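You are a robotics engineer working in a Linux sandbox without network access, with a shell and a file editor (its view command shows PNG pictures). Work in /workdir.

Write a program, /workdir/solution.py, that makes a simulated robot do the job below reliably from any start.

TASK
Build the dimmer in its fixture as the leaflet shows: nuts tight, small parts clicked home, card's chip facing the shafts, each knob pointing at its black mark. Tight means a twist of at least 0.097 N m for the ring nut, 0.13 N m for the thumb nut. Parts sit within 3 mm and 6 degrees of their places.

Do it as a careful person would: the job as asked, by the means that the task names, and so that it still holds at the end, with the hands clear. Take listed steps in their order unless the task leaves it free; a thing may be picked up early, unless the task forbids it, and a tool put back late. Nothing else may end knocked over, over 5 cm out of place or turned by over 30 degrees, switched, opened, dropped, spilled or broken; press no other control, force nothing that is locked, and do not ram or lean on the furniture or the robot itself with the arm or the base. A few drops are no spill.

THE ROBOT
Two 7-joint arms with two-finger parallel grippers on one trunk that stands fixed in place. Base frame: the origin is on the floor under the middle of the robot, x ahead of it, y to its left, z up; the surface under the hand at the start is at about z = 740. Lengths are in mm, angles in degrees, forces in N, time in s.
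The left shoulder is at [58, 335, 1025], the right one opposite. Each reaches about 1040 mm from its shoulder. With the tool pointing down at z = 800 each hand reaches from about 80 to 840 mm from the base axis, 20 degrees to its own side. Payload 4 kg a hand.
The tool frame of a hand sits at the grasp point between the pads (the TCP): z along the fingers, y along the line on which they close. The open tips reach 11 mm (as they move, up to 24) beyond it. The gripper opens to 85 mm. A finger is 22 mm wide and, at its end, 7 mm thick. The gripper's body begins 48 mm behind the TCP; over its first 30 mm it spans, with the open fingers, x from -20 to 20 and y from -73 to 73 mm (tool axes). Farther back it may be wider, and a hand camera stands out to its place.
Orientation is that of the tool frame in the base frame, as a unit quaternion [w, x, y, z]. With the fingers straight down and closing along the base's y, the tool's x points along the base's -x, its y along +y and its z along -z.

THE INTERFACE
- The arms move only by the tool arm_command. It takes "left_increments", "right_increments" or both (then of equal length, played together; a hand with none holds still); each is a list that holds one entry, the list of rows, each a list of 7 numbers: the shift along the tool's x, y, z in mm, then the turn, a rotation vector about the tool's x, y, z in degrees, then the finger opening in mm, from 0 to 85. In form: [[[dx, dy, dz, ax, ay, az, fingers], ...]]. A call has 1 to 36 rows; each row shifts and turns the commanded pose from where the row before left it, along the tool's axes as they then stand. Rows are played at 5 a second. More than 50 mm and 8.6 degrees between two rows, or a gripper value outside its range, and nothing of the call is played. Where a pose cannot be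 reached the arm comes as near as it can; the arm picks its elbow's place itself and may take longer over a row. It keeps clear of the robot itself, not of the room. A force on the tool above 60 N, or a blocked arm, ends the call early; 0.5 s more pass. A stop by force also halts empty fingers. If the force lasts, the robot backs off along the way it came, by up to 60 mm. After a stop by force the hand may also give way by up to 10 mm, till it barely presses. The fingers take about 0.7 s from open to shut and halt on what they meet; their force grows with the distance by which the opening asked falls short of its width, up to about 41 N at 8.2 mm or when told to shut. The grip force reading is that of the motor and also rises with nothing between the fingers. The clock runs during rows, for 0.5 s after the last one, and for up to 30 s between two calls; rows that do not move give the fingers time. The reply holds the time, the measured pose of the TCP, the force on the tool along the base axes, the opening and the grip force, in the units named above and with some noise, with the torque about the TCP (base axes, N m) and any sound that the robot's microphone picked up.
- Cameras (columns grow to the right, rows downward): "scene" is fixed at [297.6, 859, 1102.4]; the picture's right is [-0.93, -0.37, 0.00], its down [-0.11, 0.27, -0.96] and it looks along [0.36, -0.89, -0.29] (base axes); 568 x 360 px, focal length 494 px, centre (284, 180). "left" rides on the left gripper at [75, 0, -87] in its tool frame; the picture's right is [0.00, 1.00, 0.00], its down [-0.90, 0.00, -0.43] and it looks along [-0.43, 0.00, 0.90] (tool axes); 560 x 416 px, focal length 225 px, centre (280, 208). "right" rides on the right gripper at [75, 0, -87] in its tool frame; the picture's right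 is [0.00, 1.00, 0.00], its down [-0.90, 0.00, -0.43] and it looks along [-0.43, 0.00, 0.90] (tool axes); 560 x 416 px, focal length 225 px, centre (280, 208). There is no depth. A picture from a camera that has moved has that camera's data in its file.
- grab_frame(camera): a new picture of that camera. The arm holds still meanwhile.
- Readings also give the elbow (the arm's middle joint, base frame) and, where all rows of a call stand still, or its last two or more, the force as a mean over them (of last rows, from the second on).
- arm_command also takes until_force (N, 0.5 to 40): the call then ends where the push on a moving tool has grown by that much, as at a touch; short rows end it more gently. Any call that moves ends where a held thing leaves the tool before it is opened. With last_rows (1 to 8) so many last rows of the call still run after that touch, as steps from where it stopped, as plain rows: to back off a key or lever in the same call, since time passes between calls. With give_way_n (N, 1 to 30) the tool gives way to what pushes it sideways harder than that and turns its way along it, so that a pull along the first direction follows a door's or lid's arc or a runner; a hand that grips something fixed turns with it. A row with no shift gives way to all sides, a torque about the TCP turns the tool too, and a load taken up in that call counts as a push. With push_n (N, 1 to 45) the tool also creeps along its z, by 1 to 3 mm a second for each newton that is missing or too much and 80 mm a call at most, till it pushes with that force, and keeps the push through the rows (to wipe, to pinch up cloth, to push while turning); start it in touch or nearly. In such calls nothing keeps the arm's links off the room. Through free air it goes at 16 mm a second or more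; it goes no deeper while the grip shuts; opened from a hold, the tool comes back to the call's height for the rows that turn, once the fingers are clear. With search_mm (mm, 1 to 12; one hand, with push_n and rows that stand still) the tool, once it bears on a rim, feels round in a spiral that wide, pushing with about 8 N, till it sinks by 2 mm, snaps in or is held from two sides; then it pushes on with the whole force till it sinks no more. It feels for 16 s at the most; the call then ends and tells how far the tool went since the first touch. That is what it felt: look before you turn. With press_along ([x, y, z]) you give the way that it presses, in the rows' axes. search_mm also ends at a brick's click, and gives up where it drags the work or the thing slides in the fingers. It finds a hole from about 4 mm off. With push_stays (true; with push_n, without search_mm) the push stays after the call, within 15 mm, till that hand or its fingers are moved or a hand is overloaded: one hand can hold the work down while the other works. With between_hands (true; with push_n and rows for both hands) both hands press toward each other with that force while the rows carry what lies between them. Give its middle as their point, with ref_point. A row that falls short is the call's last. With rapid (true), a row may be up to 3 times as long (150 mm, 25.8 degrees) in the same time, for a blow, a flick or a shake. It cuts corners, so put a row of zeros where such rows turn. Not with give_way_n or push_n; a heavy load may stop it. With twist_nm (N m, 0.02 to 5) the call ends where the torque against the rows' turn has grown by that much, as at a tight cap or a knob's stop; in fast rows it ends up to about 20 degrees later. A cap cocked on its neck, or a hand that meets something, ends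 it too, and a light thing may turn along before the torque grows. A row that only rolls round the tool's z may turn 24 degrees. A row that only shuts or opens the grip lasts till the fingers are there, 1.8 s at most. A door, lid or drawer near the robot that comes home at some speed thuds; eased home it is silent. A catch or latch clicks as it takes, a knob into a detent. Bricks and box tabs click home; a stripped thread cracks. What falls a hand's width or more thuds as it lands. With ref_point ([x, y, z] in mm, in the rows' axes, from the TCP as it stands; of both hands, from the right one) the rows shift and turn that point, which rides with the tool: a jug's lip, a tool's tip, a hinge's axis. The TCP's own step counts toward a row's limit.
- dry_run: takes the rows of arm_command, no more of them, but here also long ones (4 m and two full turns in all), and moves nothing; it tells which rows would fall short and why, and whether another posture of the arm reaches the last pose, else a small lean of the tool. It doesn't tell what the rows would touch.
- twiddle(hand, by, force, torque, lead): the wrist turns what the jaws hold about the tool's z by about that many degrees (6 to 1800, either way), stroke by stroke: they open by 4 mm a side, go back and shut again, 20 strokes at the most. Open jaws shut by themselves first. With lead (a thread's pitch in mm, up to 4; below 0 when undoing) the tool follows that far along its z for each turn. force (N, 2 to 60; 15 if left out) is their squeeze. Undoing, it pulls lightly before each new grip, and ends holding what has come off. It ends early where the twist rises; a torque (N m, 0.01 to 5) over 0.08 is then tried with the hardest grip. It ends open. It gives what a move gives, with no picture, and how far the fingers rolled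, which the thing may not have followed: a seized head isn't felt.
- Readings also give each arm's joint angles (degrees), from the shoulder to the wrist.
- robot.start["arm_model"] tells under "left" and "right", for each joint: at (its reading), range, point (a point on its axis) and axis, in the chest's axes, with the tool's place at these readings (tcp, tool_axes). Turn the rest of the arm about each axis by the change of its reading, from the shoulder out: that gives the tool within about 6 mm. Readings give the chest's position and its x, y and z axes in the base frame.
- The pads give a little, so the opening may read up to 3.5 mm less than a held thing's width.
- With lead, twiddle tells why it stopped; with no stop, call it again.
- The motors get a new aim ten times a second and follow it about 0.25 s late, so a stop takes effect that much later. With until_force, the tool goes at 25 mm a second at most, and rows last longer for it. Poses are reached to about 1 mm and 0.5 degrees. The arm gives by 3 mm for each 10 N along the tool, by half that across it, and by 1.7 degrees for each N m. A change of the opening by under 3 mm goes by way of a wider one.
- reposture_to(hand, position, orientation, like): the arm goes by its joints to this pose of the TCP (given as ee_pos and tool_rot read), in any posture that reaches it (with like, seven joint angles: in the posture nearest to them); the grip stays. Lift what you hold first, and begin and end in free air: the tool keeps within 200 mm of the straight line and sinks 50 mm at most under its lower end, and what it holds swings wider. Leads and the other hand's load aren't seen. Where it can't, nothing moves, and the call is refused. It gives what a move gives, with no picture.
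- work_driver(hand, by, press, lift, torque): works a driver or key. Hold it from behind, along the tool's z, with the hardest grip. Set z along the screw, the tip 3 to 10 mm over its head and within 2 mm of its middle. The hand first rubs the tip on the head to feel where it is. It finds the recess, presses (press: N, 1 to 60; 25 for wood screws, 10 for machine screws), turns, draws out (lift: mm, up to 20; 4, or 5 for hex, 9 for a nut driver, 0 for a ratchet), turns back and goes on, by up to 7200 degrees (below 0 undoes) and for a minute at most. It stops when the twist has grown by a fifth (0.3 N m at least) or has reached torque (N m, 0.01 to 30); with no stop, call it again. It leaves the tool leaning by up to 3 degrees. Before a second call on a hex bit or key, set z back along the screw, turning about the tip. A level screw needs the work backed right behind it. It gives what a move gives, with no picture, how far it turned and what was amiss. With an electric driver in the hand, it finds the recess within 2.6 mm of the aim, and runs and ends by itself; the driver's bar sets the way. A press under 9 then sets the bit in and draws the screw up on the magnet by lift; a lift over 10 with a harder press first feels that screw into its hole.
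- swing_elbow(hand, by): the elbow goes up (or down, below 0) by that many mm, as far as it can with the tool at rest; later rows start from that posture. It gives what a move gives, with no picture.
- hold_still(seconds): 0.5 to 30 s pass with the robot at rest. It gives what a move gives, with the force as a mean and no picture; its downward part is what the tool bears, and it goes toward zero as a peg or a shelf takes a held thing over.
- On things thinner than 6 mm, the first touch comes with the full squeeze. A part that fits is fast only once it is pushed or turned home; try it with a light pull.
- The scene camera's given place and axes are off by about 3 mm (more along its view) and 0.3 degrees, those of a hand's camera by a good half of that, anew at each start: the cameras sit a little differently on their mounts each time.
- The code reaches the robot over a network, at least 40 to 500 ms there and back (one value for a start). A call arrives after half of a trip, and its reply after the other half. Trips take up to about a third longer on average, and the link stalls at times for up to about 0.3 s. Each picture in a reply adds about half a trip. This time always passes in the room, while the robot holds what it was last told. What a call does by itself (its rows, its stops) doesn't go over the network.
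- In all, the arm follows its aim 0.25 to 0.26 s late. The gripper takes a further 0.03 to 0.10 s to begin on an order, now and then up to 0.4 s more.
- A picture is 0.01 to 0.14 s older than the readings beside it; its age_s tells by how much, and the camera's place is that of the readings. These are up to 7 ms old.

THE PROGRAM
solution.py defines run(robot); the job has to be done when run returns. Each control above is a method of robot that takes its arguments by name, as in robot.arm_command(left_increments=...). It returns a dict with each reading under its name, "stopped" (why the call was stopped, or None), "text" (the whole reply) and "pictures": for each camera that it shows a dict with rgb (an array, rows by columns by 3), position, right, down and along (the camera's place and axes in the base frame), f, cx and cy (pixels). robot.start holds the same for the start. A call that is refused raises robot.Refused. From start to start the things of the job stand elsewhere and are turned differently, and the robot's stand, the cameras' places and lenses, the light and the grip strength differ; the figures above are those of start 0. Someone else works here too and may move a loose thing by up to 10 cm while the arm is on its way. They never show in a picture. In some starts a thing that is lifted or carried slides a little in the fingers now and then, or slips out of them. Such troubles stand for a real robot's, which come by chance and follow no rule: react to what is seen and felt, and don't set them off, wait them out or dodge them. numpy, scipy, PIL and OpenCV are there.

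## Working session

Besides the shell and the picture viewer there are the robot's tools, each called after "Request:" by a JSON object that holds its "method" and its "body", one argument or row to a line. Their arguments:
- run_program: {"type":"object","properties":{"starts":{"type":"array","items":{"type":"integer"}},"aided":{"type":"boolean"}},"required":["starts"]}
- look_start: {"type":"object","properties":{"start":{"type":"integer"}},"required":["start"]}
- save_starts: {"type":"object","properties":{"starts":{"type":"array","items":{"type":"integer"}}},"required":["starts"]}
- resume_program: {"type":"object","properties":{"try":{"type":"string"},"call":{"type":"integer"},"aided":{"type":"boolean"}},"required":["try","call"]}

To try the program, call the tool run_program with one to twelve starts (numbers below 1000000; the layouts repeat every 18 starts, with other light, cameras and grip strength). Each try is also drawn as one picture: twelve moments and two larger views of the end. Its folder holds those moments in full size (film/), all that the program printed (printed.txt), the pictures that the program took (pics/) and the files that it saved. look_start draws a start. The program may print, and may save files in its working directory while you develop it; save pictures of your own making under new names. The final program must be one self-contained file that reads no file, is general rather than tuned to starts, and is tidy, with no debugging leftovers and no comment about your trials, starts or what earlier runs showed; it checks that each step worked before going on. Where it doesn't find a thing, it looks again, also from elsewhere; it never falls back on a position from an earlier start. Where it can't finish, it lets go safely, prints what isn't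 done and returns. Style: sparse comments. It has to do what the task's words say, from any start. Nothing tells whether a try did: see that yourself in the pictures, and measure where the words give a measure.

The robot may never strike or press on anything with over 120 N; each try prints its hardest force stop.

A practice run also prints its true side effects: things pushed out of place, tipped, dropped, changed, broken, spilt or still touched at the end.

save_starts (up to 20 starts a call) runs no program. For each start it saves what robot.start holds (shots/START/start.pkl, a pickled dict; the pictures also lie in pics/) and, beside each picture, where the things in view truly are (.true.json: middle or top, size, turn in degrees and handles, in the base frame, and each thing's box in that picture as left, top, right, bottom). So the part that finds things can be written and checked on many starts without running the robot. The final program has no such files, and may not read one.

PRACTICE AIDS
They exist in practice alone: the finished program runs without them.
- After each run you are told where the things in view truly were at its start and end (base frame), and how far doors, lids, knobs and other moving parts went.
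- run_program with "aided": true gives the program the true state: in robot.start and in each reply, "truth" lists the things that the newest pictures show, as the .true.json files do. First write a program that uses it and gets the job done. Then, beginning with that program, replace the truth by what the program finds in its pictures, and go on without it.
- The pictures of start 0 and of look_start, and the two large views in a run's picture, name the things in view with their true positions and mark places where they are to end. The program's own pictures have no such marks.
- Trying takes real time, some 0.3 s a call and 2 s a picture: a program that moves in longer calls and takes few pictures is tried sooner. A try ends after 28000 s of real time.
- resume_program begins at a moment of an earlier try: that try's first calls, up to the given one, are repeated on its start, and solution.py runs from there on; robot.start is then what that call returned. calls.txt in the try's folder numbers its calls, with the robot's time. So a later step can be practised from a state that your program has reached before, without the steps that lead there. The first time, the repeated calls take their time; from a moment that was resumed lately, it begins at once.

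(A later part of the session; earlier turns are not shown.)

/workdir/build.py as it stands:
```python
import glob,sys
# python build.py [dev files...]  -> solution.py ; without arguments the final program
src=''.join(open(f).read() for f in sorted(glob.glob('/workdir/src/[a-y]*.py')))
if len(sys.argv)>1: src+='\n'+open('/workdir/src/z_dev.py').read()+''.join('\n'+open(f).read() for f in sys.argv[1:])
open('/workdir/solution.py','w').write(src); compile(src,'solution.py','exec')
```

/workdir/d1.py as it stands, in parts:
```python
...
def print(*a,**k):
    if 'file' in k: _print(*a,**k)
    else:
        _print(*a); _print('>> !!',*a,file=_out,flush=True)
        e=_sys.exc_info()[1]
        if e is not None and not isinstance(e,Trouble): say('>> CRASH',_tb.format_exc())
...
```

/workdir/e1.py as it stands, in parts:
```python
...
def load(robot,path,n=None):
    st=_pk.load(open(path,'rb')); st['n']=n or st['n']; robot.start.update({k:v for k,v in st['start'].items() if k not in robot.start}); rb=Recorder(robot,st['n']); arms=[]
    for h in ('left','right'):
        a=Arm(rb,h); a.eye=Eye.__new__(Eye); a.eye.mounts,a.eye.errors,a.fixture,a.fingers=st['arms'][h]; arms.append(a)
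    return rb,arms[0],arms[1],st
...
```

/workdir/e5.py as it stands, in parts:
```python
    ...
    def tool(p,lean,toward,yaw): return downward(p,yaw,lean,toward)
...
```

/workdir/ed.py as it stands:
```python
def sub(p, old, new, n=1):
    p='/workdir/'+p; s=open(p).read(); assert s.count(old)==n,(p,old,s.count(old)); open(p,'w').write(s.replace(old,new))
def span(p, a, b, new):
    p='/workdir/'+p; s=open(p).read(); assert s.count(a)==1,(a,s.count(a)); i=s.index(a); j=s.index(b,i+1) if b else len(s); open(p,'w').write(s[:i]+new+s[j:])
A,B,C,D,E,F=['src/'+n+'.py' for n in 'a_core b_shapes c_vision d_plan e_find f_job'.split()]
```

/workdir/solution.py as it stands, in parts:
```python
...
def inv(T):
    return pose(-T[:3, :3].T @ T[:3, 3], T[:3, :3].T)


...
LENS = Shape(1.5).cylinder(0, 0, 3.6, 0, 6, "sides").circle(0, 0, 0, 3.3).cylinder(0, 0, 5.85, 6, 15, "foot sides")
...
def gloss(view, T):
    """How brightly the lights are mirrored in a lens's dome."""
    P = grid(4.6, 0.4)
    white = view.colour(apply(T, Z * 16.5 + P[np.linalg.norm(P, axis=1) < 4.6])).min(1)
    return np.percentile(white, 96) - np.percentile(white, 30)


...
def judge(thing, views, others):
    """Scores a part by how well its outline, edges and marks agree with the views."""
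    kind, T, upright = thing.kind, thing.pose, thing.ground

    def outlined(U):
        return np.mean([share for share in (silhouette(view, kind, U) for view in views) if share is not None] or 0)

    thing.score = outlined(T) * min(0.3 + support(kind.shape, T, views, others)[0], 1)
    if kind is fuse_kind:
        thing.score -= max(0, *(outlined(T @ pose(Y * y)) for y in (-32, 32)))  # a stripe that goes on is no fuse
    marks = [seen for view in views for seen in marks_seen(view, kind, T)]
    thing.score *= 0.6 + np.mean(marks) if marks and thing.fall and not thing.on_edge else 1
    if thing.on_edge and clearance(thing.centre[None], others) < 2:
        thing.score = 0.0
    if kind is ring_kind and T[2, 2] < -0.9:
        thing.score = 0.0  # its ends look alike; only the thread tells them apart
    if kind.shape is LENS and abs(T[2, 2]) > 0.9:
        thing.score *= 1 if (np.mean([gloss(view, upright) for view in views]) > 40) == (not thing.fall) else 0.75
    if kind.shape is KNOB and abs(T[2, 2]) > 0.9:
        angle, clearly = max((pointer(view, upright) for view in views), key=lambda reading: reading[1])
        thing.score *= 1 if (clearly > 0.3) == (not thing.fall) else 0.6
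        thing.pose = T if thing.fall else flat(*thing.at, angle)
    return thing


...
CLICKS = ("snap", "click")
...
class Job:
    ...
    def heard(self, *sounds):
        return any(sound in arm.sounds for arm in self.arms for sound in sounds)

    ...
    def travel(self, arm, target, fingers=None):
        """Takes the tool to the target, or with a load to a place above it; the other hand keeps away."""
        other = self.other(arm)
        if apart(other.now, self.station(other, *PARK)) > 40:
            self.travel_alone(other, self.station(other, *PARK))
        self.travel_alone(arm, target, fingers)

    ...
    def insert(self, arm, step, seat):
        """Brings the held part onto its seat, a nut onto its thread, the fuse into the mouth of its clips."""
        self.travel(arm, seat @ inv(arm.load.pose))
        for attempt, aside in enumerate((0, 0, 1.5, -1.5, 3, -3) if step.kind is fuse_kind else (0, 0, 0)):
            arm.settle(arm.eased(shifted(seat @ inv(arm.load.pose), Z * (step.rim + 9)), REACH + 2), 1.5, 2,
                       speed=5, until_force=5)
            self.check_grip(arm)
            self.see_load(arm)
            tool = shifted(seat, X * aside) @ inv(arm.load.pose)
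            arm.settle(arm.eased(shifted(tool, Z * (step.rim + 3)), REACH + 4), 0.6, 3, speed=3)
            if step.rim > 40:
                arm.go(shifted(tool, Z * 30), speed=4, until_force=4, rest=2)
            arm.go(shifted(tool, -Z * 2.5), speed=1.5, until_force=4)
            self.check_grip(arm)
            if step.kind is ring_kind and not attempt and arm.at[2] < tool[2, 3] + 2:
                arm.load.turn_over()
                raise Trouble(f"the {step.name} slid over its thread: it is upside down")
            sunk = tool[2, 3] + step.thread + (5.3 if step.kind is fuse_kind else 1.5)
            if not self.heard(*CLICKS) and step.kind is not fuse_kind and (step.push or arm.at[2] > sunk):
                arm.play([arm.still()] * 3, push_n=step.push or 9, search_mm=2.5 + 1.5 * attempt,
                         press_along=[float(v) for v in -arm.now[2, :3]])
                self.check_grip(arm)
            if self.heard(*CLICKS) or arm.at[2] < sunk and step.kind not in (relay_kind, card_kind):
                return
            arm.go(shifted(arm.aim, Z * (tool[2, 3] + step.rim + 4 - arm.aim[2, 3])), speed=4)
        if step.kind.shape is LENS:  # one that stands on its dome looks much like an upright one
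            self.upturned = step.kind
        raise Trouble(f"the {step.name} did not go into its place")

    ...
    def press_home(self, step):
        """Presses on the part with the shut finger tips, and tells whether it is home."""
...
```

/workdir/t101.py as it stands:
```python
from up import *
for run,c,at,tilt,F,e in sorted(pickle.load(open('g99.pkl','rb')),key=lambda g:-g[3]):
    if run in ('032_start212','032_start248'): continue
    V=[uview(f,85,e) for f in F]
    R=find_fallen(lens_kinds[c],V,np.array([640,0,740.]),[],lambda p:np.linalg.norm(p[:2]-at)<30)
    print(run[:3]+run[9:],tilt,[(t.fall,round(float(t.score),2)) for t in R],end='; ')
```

```bash
cd /workdir && sed -n 205,225p src/f_job.py && sed -n 626,790p src/f_job.py && ls runs | grep ^044 && cat up.py | head -30
```

```text
        taken = [thing for thing in self.assembly(arm) + self.loose if not thing.kind.large and thing.score > 0.75]

        def vacant(p):
            return near(p) and clearance(p[None], taken) > 3

        return find_fallen(kind, views, self.middle, self.large(arm), vacant)

    def note(self, things):
        """Takes up what was seen. Where a part's ends look alike, which is which is remembered."""
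        for thing in things:
            if thing.kind is self.upturned and not thing.fall:
                thing.turn_over()
            if thing.kind is ring_kind or thing.kind.shape is KNOB and thing.lies and not thing.inverted:
                if any(apart(thing.pose, T) < 25 and thing.pose[:3, 2] @ T[:3, 2] < -0.5 for T in self.lying):
                    thing.turn_over()
                self.lying += [thing.pose] if thing.lies else []
        self.loose = [old for old in self.loose if old.kind.large
                      or all(apart(old.ground, new.ground) > 12 for new in things)] + things

    def slots(self, kind):
        return [thing.pose @ IN_TRAY[kind] for thing in self.loose if thing.kind is tray_kind]
    def press_home(self, step):
        """Presses on the part with the shut finger tips, and tells whether it is home."""
        arm, p = self.handiest(self.built[STEPS.index(step) + 1].pose)
        tool = arm.over(p + Z * step.top, 180, 0)
        self.travel(arm, arm.eased(shifted(tool, Z * 45)), 0)
        arm.settle(shifted(tool, Z * 10), speed=5, until_force=5)
        self.listen_anew()
        arm.go(shifted(tool, -Z * 4), speed=1.5, until_force=3)
        if arm.reply["stopped"] and not self.heard(*CLICKS):
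            arm.go(shifted(tool, -Z * (GIVE * step.push + 3)), speed=1.5, until_force=step.push)
        home = self.heard(*CLICKS) or abs(arm.at[2] - tool[2, 3]) < 1.5
        arm.go(shifted(arm.aim, Z * 8), speed=4)
        arm.go(arm.eased(shifted(tool, Z * 45), REACH + 2), speed=10, rest=3)
        arm.grip(40)
        return home

    def shows_part(self):
        """Whether the last part's colour is seen in its place, if need be from several sides."""
        thing = self.built[-1]
        arm, p = self.handiest(thing.pose)
        shares = (silhouette(view, thing.kind, arm.fixture @ thing.pose) or 0
                  for view in itertools.chain([arm.look()], self.look_round(arm, p, 90)))
        return any(share > (0.15 if thing.kind.shape is LENS else 0.35) for share in shares)

    def screw_down(self, step):
        """Turns a nut till the twist has twice risen to well over the least that is asked."""
        arm, p = self.handiest(self.built[-1].pose)
        width, yaw, full = step.kind.grips[0].width, arm.bearing(p) + 255, 360 * step.thread / step.pitch
        p, stiff, stops = p + Z * (2.5 if step.kind is ring_kind else 4.5), False, 0
        self.travel(arm, arm.eased(arm.over(p + Z * 45, yaw, width)), width + SPARE)
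        for stroke in range(12):
            up = max(step.thread - step.pitch * self.rolled / 360, 1.0)
            arm.settle(arm.over(p + Z * up, yaw, width), 0.7, 3, fingers=width + SPARE, speed=5, until_force=5)
            if arm.reply["stopped"]:
                raise Trouble(f"the fingers did not get round the {step.name}")
            if not stroke:
                margin = float(np.clip(arm.grip(0)[arm.name + "_grasp_force"] / 22, 1.25, 1.5))
                if abs(arm.width - width) > 2:
                    self.unplace()
                    raise Trouble(f"the {step.name} is not on its thread")
                arm.grip(width + SPARE)
            crossed = stiff and self.rolled < 0.7 * full
            way, turn = (-1, 150) if crossed else (1, 60 if stiff else 900 if self.rolled < full + 360 else 360)
            reply = arm.read(self.robot.twiddle(hand=arm.name, by=way * turn, lead=way * step.pitch,
                                                torque=step.torque * margin))
            arm.aim, arm.fingers = arm.now, min(arm.width, 85)
            self.rolled += way * abs(reply["fingers rolled"])
            stiff = not crossed and any(words in (reply["stopped"] or "") for words in ("torque asked", "too hard"))
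            if stiff:
                stops += 1
            elif self.rolled < full:
                stops = 0
            else:
                margin = max(margin - 0.05, 1.1)  # weak fingers slip before the twist gets that high
            if stops > 1:
                return self.let_go(arm)
        raise Trouble(f"the {step.name} did not come tight")

    def check_pointer(self, step):
        """A fitted knob cannot be turned: one that is off its mark is pulled off and set on anew."""
        seat = self.built[-1].pose
        arm, p = self.handiest(seat)
        readings = (pointer(view, arm.fixture @ seat) for view in self.look_round(arm, p, 70))
        angle = next((angle for angle, clearly in readings if clearly > 0.2), None)
        if angle is None:
            raise Trouble(f"the pointer of the {step.name} was not seen")
        off = wrap(angle - heading((arm.fixture @ seat)[:3, 0]))
        if abs(off) < 4.8:
            return
        seat, others = turned(seat, [off])[0], self.assembly(self.arms[0])[:-1]
        plan = choose(self.arms, step.kind.grips, self.frame @ seat, self.seats(step), others, others)
        if plan.arm:
            arm, knob = plan.arm, Thing(step.kind, plan.arm.fixture @ seat)
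            self.travel(arm, arm.eased(shifted(knob.pose @ plan.grip.tool, Z * 42)), plan.grip.width + SPARE)
            self.grasp(arm, knob, plan.grip, Z)
            self.listen_anew()
            arm.go(shifted(arm.aim, Z * 8), speed=2, until_force=25, rest=2)
            if self.heard("pop"):
                self.unplace()
                arm.go(shifted(arm.aim, Z * (step.rim + 4)), speed=2)
                self.place(step, plan)
            else:
                arm.go(knob.pose @ plan.grip.tool, speed=1.5, until_force=15, rest=2)
                self.let_go(arm)
        raise Trouble(f"the {step.name} was {off:.0f} degrees off its mark")

    def do(self, step):
        pressed = self.placed
        if self.dropped and not self.placed:
            self.look_at_seat(step)
        self.dropped = False
        if not self.placed:
            self.place(step, self.fetch(step.kind, self.seats(step)))
        popped = self.heard("pop")
        if step.thread:
            self.screw_down(step)
        elif step.push:
            home = self.heard(*CLICKS) or self.press_home(step)
            if not self.shows_part() or pressed and not home:
                self.unplace()
                raise Trouble(f"the {step.name} is not in its place")
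            if not home:
                raise Trouble(f"the {step.name} did not click home")
        if popped or self.heard("pop"):
            self.mend(step)
        if step.kind.shape is KNOB:
            self.check_pointer(step)
        self.placed, self.dismissed = False, []

    def mend(self, step):
        """Something has popped out of its catch: presses on each part that lies open."""
        for earlier in itertools.takewhile(lambda earlier: not earlier.kind.large, STEPS[STEPS.index(step)::-1]):
            if earlier.push and not self.press_home(earlier):
                raise Trouble(f"the {earlier.name} has come loose")

    # ------------------------------------------------------------ recovering

    def retreat(self, arm, always=False):
        """Opens a hand and takes it away from the bench or from the other hand."""
        if np.linalg.norm(arm.at - self.other(arm).at) < 120:
            self.let_go(arm, 35, -arm.now[:3, 2])
        elif always or arm.at[2] < self.middle[2] + 110:
            self.let_go(arm, 35)

    def abandon(self, arm):
        """Lets go of a part that is no longer held as it was; one that still hangs in the fingers is lowered first."""
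        self.lost[arm.load.kind], self.dropped = inv(arm.fixture) @ arm.now @ arm.load.pose, True
        if arm.width > 1.2:
            arm.go(shifted(arm.aim, Z * (self.middle[2] + 25 - arm.at[2])), speed=3, until_force=3)
        self.retreat(arm, always=True)

    def back_off(self):
        """Puts down what a hand still holds, and raises the hands."""
        for arm in self.arms:
            if arm.load and arm.grip(0)[arm.name + "_width"] < (arm.held - 2.5 if arm.load.kind.large else 1.2):
                self.abandon(arm)
        for arm in sorted(self.arms, key=lambda arm: arm.load is not None):
            if arm.load:
                arm.held = arm.width
                arm.go(arm.eased(shifted(arm.aim, Z * 5), REACH + 2), speed=4)
            else:
                self.retreat(arm)
            if arm.cramped:
                arm.go_home()
            if arm.load:
                self.set_aside(arm)
        self.loose = []

    def persist(self, name, action, *arguments):
        """Tries an action a few times, backing off after each failure."""
        for attempt in range(8):
            self.wary = attempt > 0
            try:
                if self.wary:
                    self.back_off()
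                return action(*arguments)
            except Exception as trouble:
                print(f"{name}: {trouble}")
        raise Trouble(f"gave up on the {name}")

    def withdraw(self):
        try:
            self.back_off()
            self.both_to(PARK)
        except Exception as trouble:
044_start1008
044_start1009
044_start1010
044_start1011
044_start1015
044_start1016
"""views from an unaided run's pics folder"""
from rp import *
import json
def pic(f):
    p=json.load(open(f[:-4]+'.json')); p['rgb']=cv2.imread(f)[...,::-1].copy(); return p
def uview(f,w=85,errors=None):
    d,n=os.path.split(f); p0=pic(d+'/000_'+n.split('_')[1]); w=None if 'scene' in f else w
    e=Eye(p0,camera_pose(p0)@inv(MOUNT),w and 85); e.errors=np.zeros(7) if errors is None else errors
    v=View(e,pic(f),w); v.file=f; return v
def files(run): return sorted(glob.glob(f'/workdir/runs/{run}/pics/*.png'),key=lambda f:(int(f.split('/')[-1].split('_')[0]),f))
```

```bash
cd /workdir && time timeout 300 python t99.py > /tmp/t99.out 2>&1; cat /tmp/t99.out
```

```text
27 11
0441008 y 180  0.86 sup0.57 0.68 sup0.74 [44, 38, 43, 40]
0441009 b 180  0.59 sup0.53 0.89 sup0.71 [22, 22, 24, 50]
0441009 b 180  0.62 sup0.61 0.77 sup0.65 [52, 24, 26, 44]
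0441011 y 180  0.82 sup0.53 0.73 sup0.75 [25, 36, 52, 53]
0441011 y 180  0.83 sup0.53 0.72 sup0.74 [41, 49, 62, 43]
0431016 g 180  0.49 sup0.55 0.76 sup0.60 [12, 18, 24, 40]
0431016 g 180  0.45 sup0.49 0.76 sup0.60 [19, 21, 25, 47]
0431016 g 180  0.46 sup0.50 0.78 sup0.58 [21, 17, 18, 13]
0431016 g 180  0.64 sup0.59 0.76 sup0.60 [33, 20, 42, 18]
0431016 g 180  0.47 sup0.48 0.74 sup0.55 [23, 29, 44, 45]
0431016 g 180  0.45 sup0.51 0.80 sup0.59 [30, 18, 19, 38]
02511 r 0  0.90 sup0.60 0.62 sup0.53 [23, 64, 77, 86]
02512 r 0  0.95 sup0.69 0.63 sup0.58 [74, 93, 98, 102]
0259 y 0  0.82 sup0.52 0.59 sup0.49 [66, 108, 107, 71]
032118 y 0  0.86 sup0.57 0.59 sup0.50 [45, 93, 62, 48]
032212 b 0  0.71 sup0.55 0.40 sup0.49 [48, 137, 90, 81]
032248 b 0  0.76 sup0.56 0.48 sup0.57 [44, 122, 73, 71]
032251 y 0  0.78 sup0.50 0.55 sup0.45 [53, 52, 48, 42]
032251 g 0  0.87 sup0.61 0.62 sup0.62 [51, 56, 78, 64]
032254 r 0  0.95 sup0.66 0.66 sup0.58 [27, 31, 70, 62]
032254 b 0  0.79 sup0.60 0.62 sup0.62 [103, 99, 92, 58]
032254 b 0  0.83 sup0.62 0.65 sup0.64 [84, 106, 97, 58]
032268 b 0  0.78 sup0.63 0.58 sup0.56 [82, 122, 76, 50]
0441008 y 0  0.84 sup0.54 0.59 sup0.50 [29, 92, 82, 62]
0441008 y 0  0.84 sup0.55 0.56 sup0.46 [64, 79, 78, 91]
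0441016 r 0  0.88 sup0.60 0.63 sup0.58 [112, 85, 93, 93]
0441016 r 0  0.88 sup0.61 0.61 sup0.56 [95, 95, 92, 127]
real	0m14.239s
user	0m13.882s
sys	0m0.199s
```

```bash
cd /workdir && for s in 1008 1011 1015; do echo == $s; grep -E "^>> (insert|press_home|shows|====)|^[a-z ]+lens:" runs/044_start$s/out.txt | cut -c1-150 | tail -14; done; grep -n "LENS = \|lens_kinds = \|lens_kinds\[" src/*.py | cut -c1-220
```

```text
== 1008
>> insert board False [ 0.76  0.25 -1.55] 14s
>> ==== cover t= 107.1 call 40 19:24:18 cpu=17
>> insert cover False [ 0.27 -0.55  0.57] 16s
>> ==== yellow lens t= 175.4 call 70 19:25:04 cpu=18
>> insert yellow lens False [-1.01  1.75  1.45] 30s
>> press_home yellow lens False
>> shows True  TRUE d=[-0.7  1.7  4.6] yaw=0 tilt=164
>> ==== yellow lens t= 367.6 call 149 19:27:15 cpu=30
>> press_home yellow lens False
>> shows True  TRUE d=[1.3 3.7 3.6] yaw=0 tilt=130
>> ==== yellow lens t= 381.6 call 157 19:27:24 cpu=30
>> ==== yellow lens t= 575.0 call 227 19:29:10 cpu=56
>> insert yellow lens True [-1.12  1.28 -1.45] 16s
>> shows True  TRUE d=[-0.7  1.7 -0.4] yaw=0 tilt=0
== 1011
>> insert board False [ 0.17  0.69 -0.66] 24s
>> ==== cover t= 129.7 call 40 19:24:18 cpu=17
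>> insert cover False [0.14 0.17 0.55] 22s
>> ==== yellow lens t= 211.1 call 69 19:25:19 cpu=19
>> ==== yellow lens t= 403.4 call 135 19:27:24 cpu=27
>> ==== yellow lens t= 486.5 call 167 19:28:16 cpu=32
>> ==== yellow lens t= 547.9 call 189 19:28:44 cpu=38
>> ==== yellow lens t= 636.5 call 223 19:29:26 cpu=44
>> insert yellow lens False [0.03 0.57 1.38] 63s
>> press_home yellow lens False
>> shows True  TRUE d=[-0.5 -0.   5. ] yaw=0 tilt=160
>> ==== yellow lens t= 785.8 call 270 19:30:55 cpu=49
>> press_home yellow lens True
>> shows True  TRUE d=[-0.5 -1.   3. ] yaw=0 tilt=118
== 1015
>> ==== board t= 54.7 call 18 19:23:26 cpu=14
>> ==== board t= 105.3 call 36 19:24:01 cpu=17
>> insert board False [ 0.49  0.17 -2.3 ] 12s
>> ==== cover t= 180.6 call 63 19:24:59 cpu=29
>> insert cover False [ 0.15 -0.72  0.52] 18s
>> ==== yellow lens t= 226.7 call 81 19:25:37 cpu=30
>> insert yellow lens False [-1.51 -3.1   1.07] 93s
>> press_home yellow lens True
>> shows True  TRUE d=[-1.  -1.6  2.8] yaw=0 tilt=101
src/b_shapes.py:185:LENS = Shape(1.5).cylinder(0, 0, 3.6, 0, 6, "sides").circle(0, 0, 0, 3.3).cylinder(0, 0, 5.85, 6, 15, "foot sides")
src/d_plan.py:164:lens_kinds = {colour: Kind(colour + " lens", LENS, (colour,), 0, grips(AXIS, 12, 7.4, 6.8, ROUND, 35), (SIDE, OVER),
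src/f_job.py:36:    *[Step(f"{colour} lens", lens_kinds[colour], cover_kind, flat(LENS_X, y, 24), 6, push=12)
```

```bash
cd /workdir && for f in runs/0[234]*/out.txt; do grep -B6 "^>> press_home .* lens" $f | grep -v "^--" | cut -c1-170 | sed "s|^|$(echo $f | cut -d/ -f2) |"; done | head -90
```

```text
020_start0    #457 arm l4 until_force=5 t=1261.0 [656.4, 50.7, 830.2] F[0.3, 0.4, -0.7] w0.3 g32.8
020_start0    #458 arm l4 until_force=5 t=1262.5 [657.2, 50.9, 830.2] F[0.5, -0.2, -0.3] w0.3 g33.1
020_start0    #459 arm l10 until_force=3 t=1265.3 [657.3, 50.9, 819.4] F[-0.6, -0.6, 0.3] w0.3 g33.1 STOP row 10: force [line] | heard: snap
020_start0    #460 arm l2 t=1266.4 [656.9, 51.9, 827.3] F[-0.6, 0.2, 0.2] w0.3 g33.0
020_start0    #461 arm l7 t=1268.4 [657.0, 51.2, 865.0] F[-0.1, -0.3, -1.0] w0.3 g32.9
020_start0    #462 arm l2 t=1269.9 [657.0, 51.2, 864.9] F[-0.2, 0.5, 0.7] w40.1 g0.0
020_start0 >> press_home red lens True
020_start6    #377 arm l10 until_force=5 t=1976.7 [707.1, -1.0, 829.1] F[-0.2, 0.2, 0.6] w0.0 g36.8
020_start6    #378 arm l4 until_force=5 t=1978.4 [707.2, -1.1, 829.2] F[0.1, -0.3, 1.0] w0.0 g36.2
020_start6    #379 arm l10 until_force=3 t=1981.4 [708.2, -1.0, 819.5] F[-0.5, -0.9, 0.7] w0.0 g35.8 STOP row 10: force [line] | heard: snap
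020_start6    #380 arm l2 t=1982.7 [708.1, -2.2, 827.7] F[-0.1, 0.0, 0.0] w0.0 g36.4
020_start6    #381 arm l7 t=1985.0 [707.1, -0.8, 865.7] F[0.7, -1.3, -1.1] w0.0 g35.8
020_start6    #382 arm l2 t=1986.7 [707.1, -0.8, 865.5] F[-0.2, -0.3, -0.3] w40.1 g0.1
020_start6 >> press_home red lens True
021_start11    #423 arm r10 until_force=5 t=1971.7 [708.7, -20.1, 829.1] F[0.0, 0.5, 0.3] w0.0 g33.2
021_start11    #424 arm r4 until_force=5 t=1973.1 [708.8, -20.2, 830.3] F[0.0, -0.4, 0.3] w0.0 g33.2
021_start11    #425 arm r10 until_force=3 t=1975.7 [708.8, -20.1, 819.6] F[0.8, 0.1, 0.8] w0.0 g30.8 STOP row 10: force [line] | heard: snap
021_start11    #426 arm r2 t=1976.7 [710.1, -19.8, 828.1] F[-0.3, -1.0, 0.3] w0.0 g33.5
021_start11    #427 arm r7 t=1978.7 [709.1, -19.6, 865.2] F[-0.5, -0.6, -0.5] w0.0 g32.9
021_start11    #428 arm r2 t=1980.0 [709.1, -19.6, 865.3] F[0.0, -0.7, 0.2] w40.0 g0.1
021_start11 >> press_home blue lens True
021_start4    #407 arm r4 until_force=5 t=1894.0 [710.0, -70.2, 829.9] F[0.6, -0.7, -0.7] w0.0 g21.0
021_start4    #408 arm r4 until_force=5 t=1895.3 [709.1, -70.6, 829.9] F[1.4, -0.5, 0.3] w0.0 g20.6
021_start4    #409 arm r10 until_force=3 t=1897.9 [709.7, -71.6, 819.3] F[-0.4, -0.3, 0.8] w0.0 g21.1 STOP row 10: force [line] | heard: snap
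021_start4    #410 arm r2 t=1898.8 [709.7, -71.7, 826.8] F[1.1, 0.6, -0.4] w0.0 g21.0
021_start4    #411 arm r7 t=1900.8 [709.3, -71.5, 864.0] F[-0.3, -0.6, 0.5] w0.0 g20.8
021_start4    #412 arm r2 t=1902.2 [709.3, -71.5, 864.0] F[0.8, 0.0, 0.7] w39.8 g0.1
021_start4 >> press_home blue lens True
025_start11    #197 arm l11 until_force=5 t=784.4 [708.2, 100.3, 830.9] F[-0.1, -0.1, -0.1] w0.0 g33.0
025_start11    #198 arm l4 until_force=5 t=785.8 [708.7, 100.3, 830.0] F[-0.5, 0.6, 0.1] w0.0 g32.8
025_start11    #199 arm l10 until_force=3 t=788.5 [707.9, 100.5, 819.3] F[-0.3, 0.2, 0.6] w0.0 g33.5 STOP row 10: force [line] | heard: snap
025_start11    #200 arm l2 t=789.5 [707.9, 99.5, 828.4] F[0.0, 0.9, 0.0] w0.0 g33.0
025_start11    #201 arm l7 t=791.5 [708.0, 100.2, 866.2] F[-0.2, -0.2, -0.7] w0.0 g32.9
025_start11    #202 arm l2 t=792.9 [708.0, 100.2, 866.2] F[-0.1, 0.1, 0.3] w39.9 g0.0
025_start11 >> press_home red lens True
025_start11    #230 arm l12 t=855.7 [708.7, 59.3, 865.1] F[0.5, -0.2, 0.1] w0.1 g33.2
025_start11    #231 arm l11 until_force=5 t=858.5 [708.5, 60.7, 830.1] F[0.1, -0.6, -0.4] w0.1 g32.9
025_start11    #232 arm l10 until_force=3 t=861.3 [708.6, 60.5, 819.7] F[0.5, 0.2, 0.9] w0.1 g32.8 STOP row 10: force [line] | heard: snap
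025_start11    #233 arm l2 t=862.3 [708.9, 60.6, 828.0] F[-0.1, 0.6, 0.7] w0.1 g32.8
025_start11    #234 arm l7 t=864.3 [709.6, 60.4, 864.6] F[-0.9, -0.6, 0.0] w0.1 g33.1
025_start11    #235 arm l2 t=865.7 [709.6, 60.4, 864.6] F[0.2, 0.5, 0.1] w40.0 g0.0
025_start11 >> press_home yellow lens True
025_start12    #437 arm r4 until_force=5 t=1509.1 [609.8, -19.1, 829.2] F[0.3, -1.5, -0.2] w0.2 g32.8
025_start12    #438 arm r4 until_force=5 t=1510.8 [609.8, -19.1, 829.2] F[0.2, -0.8, -0.5] w0.2 g33.0
025_start12    #439 arm r10 until_force=3 t=1513.8 [609.6, -18.8, 819.5] F[-0.1, 0.7, 0.3] w0.2 g33.2 STOP row 10: force [line] | heard: snap
025_start12    #440 arm r2 t=1515.0 [609.5, -18.8, 827.7] F[0.6, 0.7, -0.4] w0.2 g33.4
025_start12    #441 arm r7 t=1517.3 [609.6, -18.7, 864.9] F[0.7, -0.9, -1.0] w0.2 g33.1
025_start12    #442 arm r2 t=1519.0 [609.6, -18.7, 864.8] F[-0.6, -0.4, -0.3] w40.1 g0.1
025_start12 >> press_home blue lens True
025_start9    #165 arm r19 t=692.6 [609.9, 49.5, 864.4] F[0.2, -0.7, 0.3] w0.1 g27.5
025_start9    #166 arm r10 until_force=5 t=695.1 [609.8, 48.6, 829.8] F[-0.3, 0.1, 0.3] w0.1 g27.7
025_start9    #167 arm r10 until_force=3 t=697.6 [610.0, 49.1, 819.4] F[0.6, 0.3, 0.2] w0.1 g27.6 STOP row 9: force [line] | heard: snap
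025_start9    #168 arm r2 t=698.6 [609.2, 47.8, 828.2] F[0.0, -0.9, 0.2] w0.1 g27.2
025_start9    #169 arm r7 t=700.6 [609.4, 48.5, 865.6] F[0.0, -0.2, 0.8] w0.1 g27.6
025_start9    #170 arm r2 t=702.0 [609.4, 48.5, 865.6] F[0.5, -0.5, -0.1] w39.9 g0.1
025_start9 >> press_home red lens True
025_start9    #273 arm r4 until_force=5 t=956.0 [609.4, 8.8, 828.3] F[-0.1, 0.3, -0.4] w0.2 g24.6
025_start9    #274 arm r4 until_force=5 t=957.4 [609.2, 8.9, 829.3] F[0.0, -0.4, 0.0] w0.2 g25.1
025_start9    #275 arm r10 until_force=3 t=960.1 [609.8, 9.7, 819.4] F[0.3, -0.2, 0.8] w0.2 g24.6 STOP row 10: force [line] | heard: snap
025_start9    #276 arm r2 t=961.1 [610.0, 9.3, 827.6] F[-0.3, 0.4, 0.8] w0.2 g24.6
025_start9    #277 arm r7 t=963.2 [609.3, 8.3, 864.8] F[-0.6, -0.2, 0.0] w0.2 g24.1
025_start9    #278 arm r2 t=964.6 [609.3, 8.3, 864.7] F[1.0, -0.4, -0.3] w39.8 g0.1
025_start9 >> press_home yellow lens True
032_start113    #385 arm r4 until_force=5 t=2013.5 [710.5, -29.0, 829.1] F[-1.1, -0.7, -0.3] w0.2 g19.8
032_start113    #386 arm r4 until_force=5 t=2015.1 [710.2, -30.6, 829.5] F[0.7, 0.1, -1.0] w0.2 g19.5
032_start113    #387 arm r10 until_force=3 t=2018.1 [710.0, -31.1, 819.4] F[0.4, -0.5, 0.5] w0.2 g20.1 STOP row 10: force [line] | heard: snap
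032_start113    #388 arm r2 t=2019.4 [710.0, -30.9, 828.3] F[-0.2, -1.1, 0.2] w0.2 g19.9
032_start113    #389 arm r7 t=2021.7 [709.7, -31.0, 866.1] F[-1.1, -0.2, -0.3] w0.2 g20.2
032_start113    #390 arm r2 t=2023.4 [709.7, -31.0, 866.0] F[0.6, 0.0, 0.0] w40.1 g0.0
032_start113 >> press_home green lens True
032_start118    #383 arm r11 until_force=5 t=1904.0 [659.4, -77.9, 831.4] F[0.0, -0.7, -0.4] w0.1 g34.1
032_start118    #384 arm r4 until_force=5 t=1905.5 [659.7, -78.1, 830.5] F[0.6, -0.1, -1.0] w0.1 g33.5
032_start118    #385 arm r10 until_force=3 t=1908.4 [659.5, -78.2, 819.5] F[0.0, 0.0, 0.0] w0.1 g33.7 STOP row 10: force [line] | heard: snap
032_start118    #386 arm r2 t=1909.6 [659.9, -78.1, 827.1] F[-0.5, -0.1, 0.5] w0.1 g34.2
032_start118    #387 arm r7 t=1911.7 [659.6, -77.8, 865.4] F[-0.4, -0.2, 0.6] w0.1 g33.5
032_start118    #388 arm r2 t=1913.3 [659.6, -77.8, 865.2] F[1.1, -1.1, -0.2] w40.0 g0.1
032_start118 >> press_home green lens True
032_start118    #392 arm r4 until_force=5 t=1921.8 [660.0, -37.8, 830.9] F[0.7, 0.3, 0.0] w0.0 g34.3
032_start118    #393 arm r10 until_force=3 t=1924.7 [659.0, -38.5, 819.5] F[-0.1, -0.1, 0.1] w0.0 g33.7 STOP row 10: force [line]
032_start118    #394 arm r8 until_force=12 t=1927.1 [659.2, -38.5, 819.5] F[-1.4, -0.4, 0.4] w0.0 g33.6 STOP row 8: force [line]
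032_start118    #395 arm r2 t=1928.3 [659.9, -39.5, 827.7] F[-0.5, -0.4, -0.1] w0.0 g33.5
032_start118    #396 arm r7 t=1930.5 [659.6, -38.3, 865.1] F[0.0, 0.1, -0.3] w0.0 g33.2
032_start118    #397 arm r2 t=1932.1 [659.5, -38.3, 865.0] F[-0.6, -0.2, 0.1] w40.3 g0.1
032_start118 >> press_home yellow lens True
032_start118    #399 arm r10 until_force=5 t=1937.4 [659.2, 1.5, 830.6] F[0.3, 0.1, -0.2] w0.1 g33.6
032_start118    #400 arm r10 until_force=3 t=1940.5 [659.9, 1.3, 819.2] F[-0.4, -0.4, 1.0] w0.1 g33.3 STOP row 10: force [line]
032_start118    #401 arm r8 until_force=12 t=1943.0 [659.8, 1.3, 819.1] F[-0.4, -1.0, 1.9] w0.1 g33.9 STOP row 8: force [line]
032_start118    #402 arm r2 t=1944.1 [660.0, 1.3, 827.1] F[0.1, -0.4, -0.1] w0.1 g33.5
032_start118    #403 arm r7 t=1946.3 [661.0, 0.7, 865.0] F[-0.7, -0.8, 0.0] w0.1 g33.5
032_start118    #404 arm r2 t=1947.9 [661.0, 0.7, 864.9] F[0.1, 0.1, 0.0] w40.0 g0.0
```

```bash
cd /workdir && for f in runs/0[234]*/out.txt; do grep -B4 "^>> press_home .* lens" $f | grep -v "^--" | awk 'NR%5==1{a=$0} NR%5==0{print a " => " $NF}' | sed -E 's/.*t=[0-9.]+ \[[^,]*,[^,]*, ([0-9.]+)\].*(STOP.*|g[0-9.]+ =>.*)/\1 \2/' | sed "s|^|$(echo $f | cut -d/ -f2) |"; done | sed 's/STOP row [0-9]*: force .line.//' | tr '\n' ';'; sed -n 14,42p src/f_job.py; grep -n "def over" -A 8 src/*.py
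```

```text
020_start0 819.4  | heard: snap => True;020_start6 819.5  | heard: snap => True;021_start11 819.6  | heard: snap => True;021_start4 819.3  | heard: snap => True;025_start11 819.3  | heard: snap => True;025_start11 819.7  | heard: snap => True;025_start12 819.5  | heard: snap => True;025_start9 819.4  | heard: snap => True;025_start9 819.4  | heard: snap => True;032_start113 819.4  | heard: snap => True;032_start118 819.5  | heard: snap => True;032_start118 819.5  => True;032_start118 819.1  => True;044_start1008 824.3  => False;044_start1008 822.3  => False;044_start1011 824.3  => False;044_start1011 819.8 g32.6 => True;044_start1015 819.5  => True;    thread: float = 0.0
    pitch: float = 0.0
    torque: float = 0.0

    @property
    def top(self):
        return self.kind.shape.bounds[1][2]


MARK = 135.0
CLICKS = ("snap", "click")
COVER_STEP = Step("cover", cover_kind, fixture_kind, flat(0, 0, 14), 55)
STEPS = [
    Step("board", board_kind, fixture_kind, flat(0, 0, 20), 7),
    Step("relay", relay_kind, board_kind, flat(13, 40, 2.5), 4.5, push=18),
    Step("card", card_kind, board_kind, flat(13, 0, 2), 5.3, push=14),
    Step("fuse", fuse_kind, board_kind, flat(12, -40.6, 9.5), 6.5, push=26),
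    COVER_STEP,
    *[Step(f"{side} thumb nut", thumb_kind, fixture_kind, flat(0, y, 44), 13, thread=4.8, pitch=0.8, torque=0.13)
      for side, y in (("left", STUD_Y), ("right", -STUD_Y))],
    *[Step(f"ring nut of the {colour} channel", ring_kind, board_kind, flat(SHAFT_X, y, 24), 25,
           thread=5.4, pitch=0.9, torque=0.097) for colour, y in CHANNELS.items()],
    *[Step(f"{colour} lens", lens_kinds[colour], cover_kind, flat(LENS_X, y, 24), 6, push=12)
      for colour, y in CHANNELS.items()],
    *[Step(f"{colour} knob", knob_kinds[colour], board_kind, flat(SHAFT_X, y, 35, MARK), 14, push=15)
      for colour, y in CHANNELS.items()],
]
IN_TRAY = {card_kind: flat(25, 45, 4), fuse_kind: flat(24.5, -45, 15.3)}
# Places to look from, beside the fixture: x, y outward, height, yaw, lean.
src/a_core.py:167:    def over(self, p, yaw, opening):
src/a_core.py-168-        """The most upright pose that has the finger tips at p."""
src/a_core.py-169-        R = self.eased(downward(p + Z * tip_depth(opening), yaw), REACH)[:3, :3]
src/a_core.py-170-        return pose(p - R[:, 2] * tip_depth(opening), R)
src/a_core.py-171-
src/a_core.py-172-    def split(self, T, winding=0.0):
src/a_core.py-173-        """T's orientation as a lean and a yaw, the yaw counted along the roll joint's range."""
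src/a_core.py-174-        lean = swing(-Z, T[:3, 2])
src/a_core.py-175-        yaw = heading((rot(-lean) @ T[:3, :3] @ FLIP)[:, 0])
```

```bash
cd /workdir && cat > /tmp/e.py <<'EOF'
from ed import *
sub(E,'''        thing.score *= 1 if (np.mean([gloss(view, upright) for view in views]) > 40) == (not thing.fall) else 0.75
''','''        domed = (np.mean([gloss(view, upright) for view in views]) - 45) / 60
        thing.score *= 1 + np.clip(-domed if thing.fall else domed, -0.25, 0)
''')
sub(F,'''(5.3 if step.kind is fuse_kind else 1.5)''','''(5.3 if step.kind is fuse_kind else 0.8 if step.kind.shape is LENS else 1.5)''')
sub(F,'''            home = self.heard(*CLICKS) or self.press_home(step)
''','''            home = self.heard(*CLICKS) or self.press_home(step)
            if pressed and step.kind.shape is LENS:  # one that has tipped over is as high as one that is home
                home = self.heard(*CLICKS)
''')
EOF
PYTHONPATH=. python /tmp/e.py && python build.py && python lint.py | tail -8; awk 'length>120' solution.py; time timeout 400 python t101.py
```

```text
unused local near in find_fallen
undefined self in top
unused local arm in assembly
unused local kind in slots
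unused local tried in untried_grips
unused globals {'MARK', 'run', 'DOME'}
attrs on own objects not defined set()
long 1930 122
            sunk = tool[2, 3] + step.thread + (5.3 if step.kind is fuse_kind else 0.8 if step.kind.shape is LENS else 1.5)
0441008 180 [(2, 0.91)]; 0441009 180 [(2, 0.89)]; 0441009 180 [(2, 0.78)]; 0441011 180 [(2, 0.98)]; 0441011 180 [(2, 0.88)]; 0431016 180 [(2, 0.77)]; 0431016 180 [(2, 0.76)]; 0431016 180 [(2, 0.8)]; 0431016 180 [(2, 0.67)]; 0431016 180 [(2, 0.74)]; 0431016 180 [(2, 0.82)]; 02511 0 [(0, 0.89)]; 02512 0 [(0, 0.96)]; 0259 0 [(0, 0.85)]; 032118 0 [(0, 0.88)]; 032251 0 [(0, 0.81)]; 032251 0 [(0, 0.88)]; 032254 0 [(0, 0.95)]; 032254 0 [(0, 0.79)]; 032254 0 [(0, 0.86)]; 032268 0 [(0, 0.8)]; 0441008 0 [(0, 0.85)]; 0441008 0 [(0, 0.84)]; 0441016 0 [(0, 0.88)]; 0441016 0 [(0, 0.89)]; 
real	0m33.864s
user	0m33.591s
sys	0m0.232s
```

```bash
cd /workdir && cat > /tmp/e.py <<'EOF'
from ed import *
sub(F,'''            sunk = tool[2, 3] + step.thread + (5.3 if step.kind is fuse_kind else 0.8 if step.kind.shape is LENS else 1.5)
''','''            sunk = tool[2, 3] + step.thread + leeway
''')
sub(F,'''        self.travel(arm, seat @ inv(arm.load.pose))
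        for attempt, aside in''','''        leeway = 5.3 if step.kind is fuse_kind else 0.8 if step.kind.shape is LENS else 1.5
        self.travel(arm, seat @ inv(arm.load.pose))
        for attempt, aside in''')
EOF
PYTHONPATH=. python /tmp/e.py && python build.py && python lint.py | tail -4; awk 'length>120' solution.py; diff solution_v28.py solution.py; python -c "import solution; print('ok')"; cp -r src src_v30; cp solution.py solution_v30.py
```

```text
unused local kind in slots
unused local tried in untried_grips
unused globals {'run', 'MARK', 'DOME'}
attrs on own objects not defined set()
1316a1317,1319
>     if kind.shape is LENS and abs(T[2, 2]) > 0.9:
>         domed = (np.mean([gloss(view, upright) for view in views]) - 45) / 60
>         thing.score *= 1 + np.clip(-domed if thing.fall else domed, -0.25, 0)
1408c1411
<         self.placed, self.dropped, self.wary, self.rolled = False, False, False, 0.0
---
>         self.placed, self.dropped, self.wary, self.rolled, self.upturned = False, False, False, 0.0, None
1566a1570,1571
>             if thing.kind is self.upturned and not thing.fall:
>                 thing.turn_over()
1838c1843
<         arm.held, self.missed = arm.width, []
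---
>         arm.held, self.missed, self.upturned = arm.width, [], None
1909a1915
>         leeway = 5.3 if step.kind is fuse_kind else 0.8 if step.kind.shape is LENS else 1.5
1925c1931
<             sunk = tool[2, 3] + step.thread + (5.3 if step.kind is fuse_kind else 1.5)
---
>             sunk = tool[2, 3] + step.thread + leeway
1932a1939,1940
>         if step.kind.shape is LENS:  # one that stands on its dome looks much like an upright one
>             self.upturned = step.kind
2071a2080,2081
>             if pressed and step.kind.shape is LENS:  # one that has tipped over is as high as one that is home
>                 home = self.heard(*CLICKS)
ok
```

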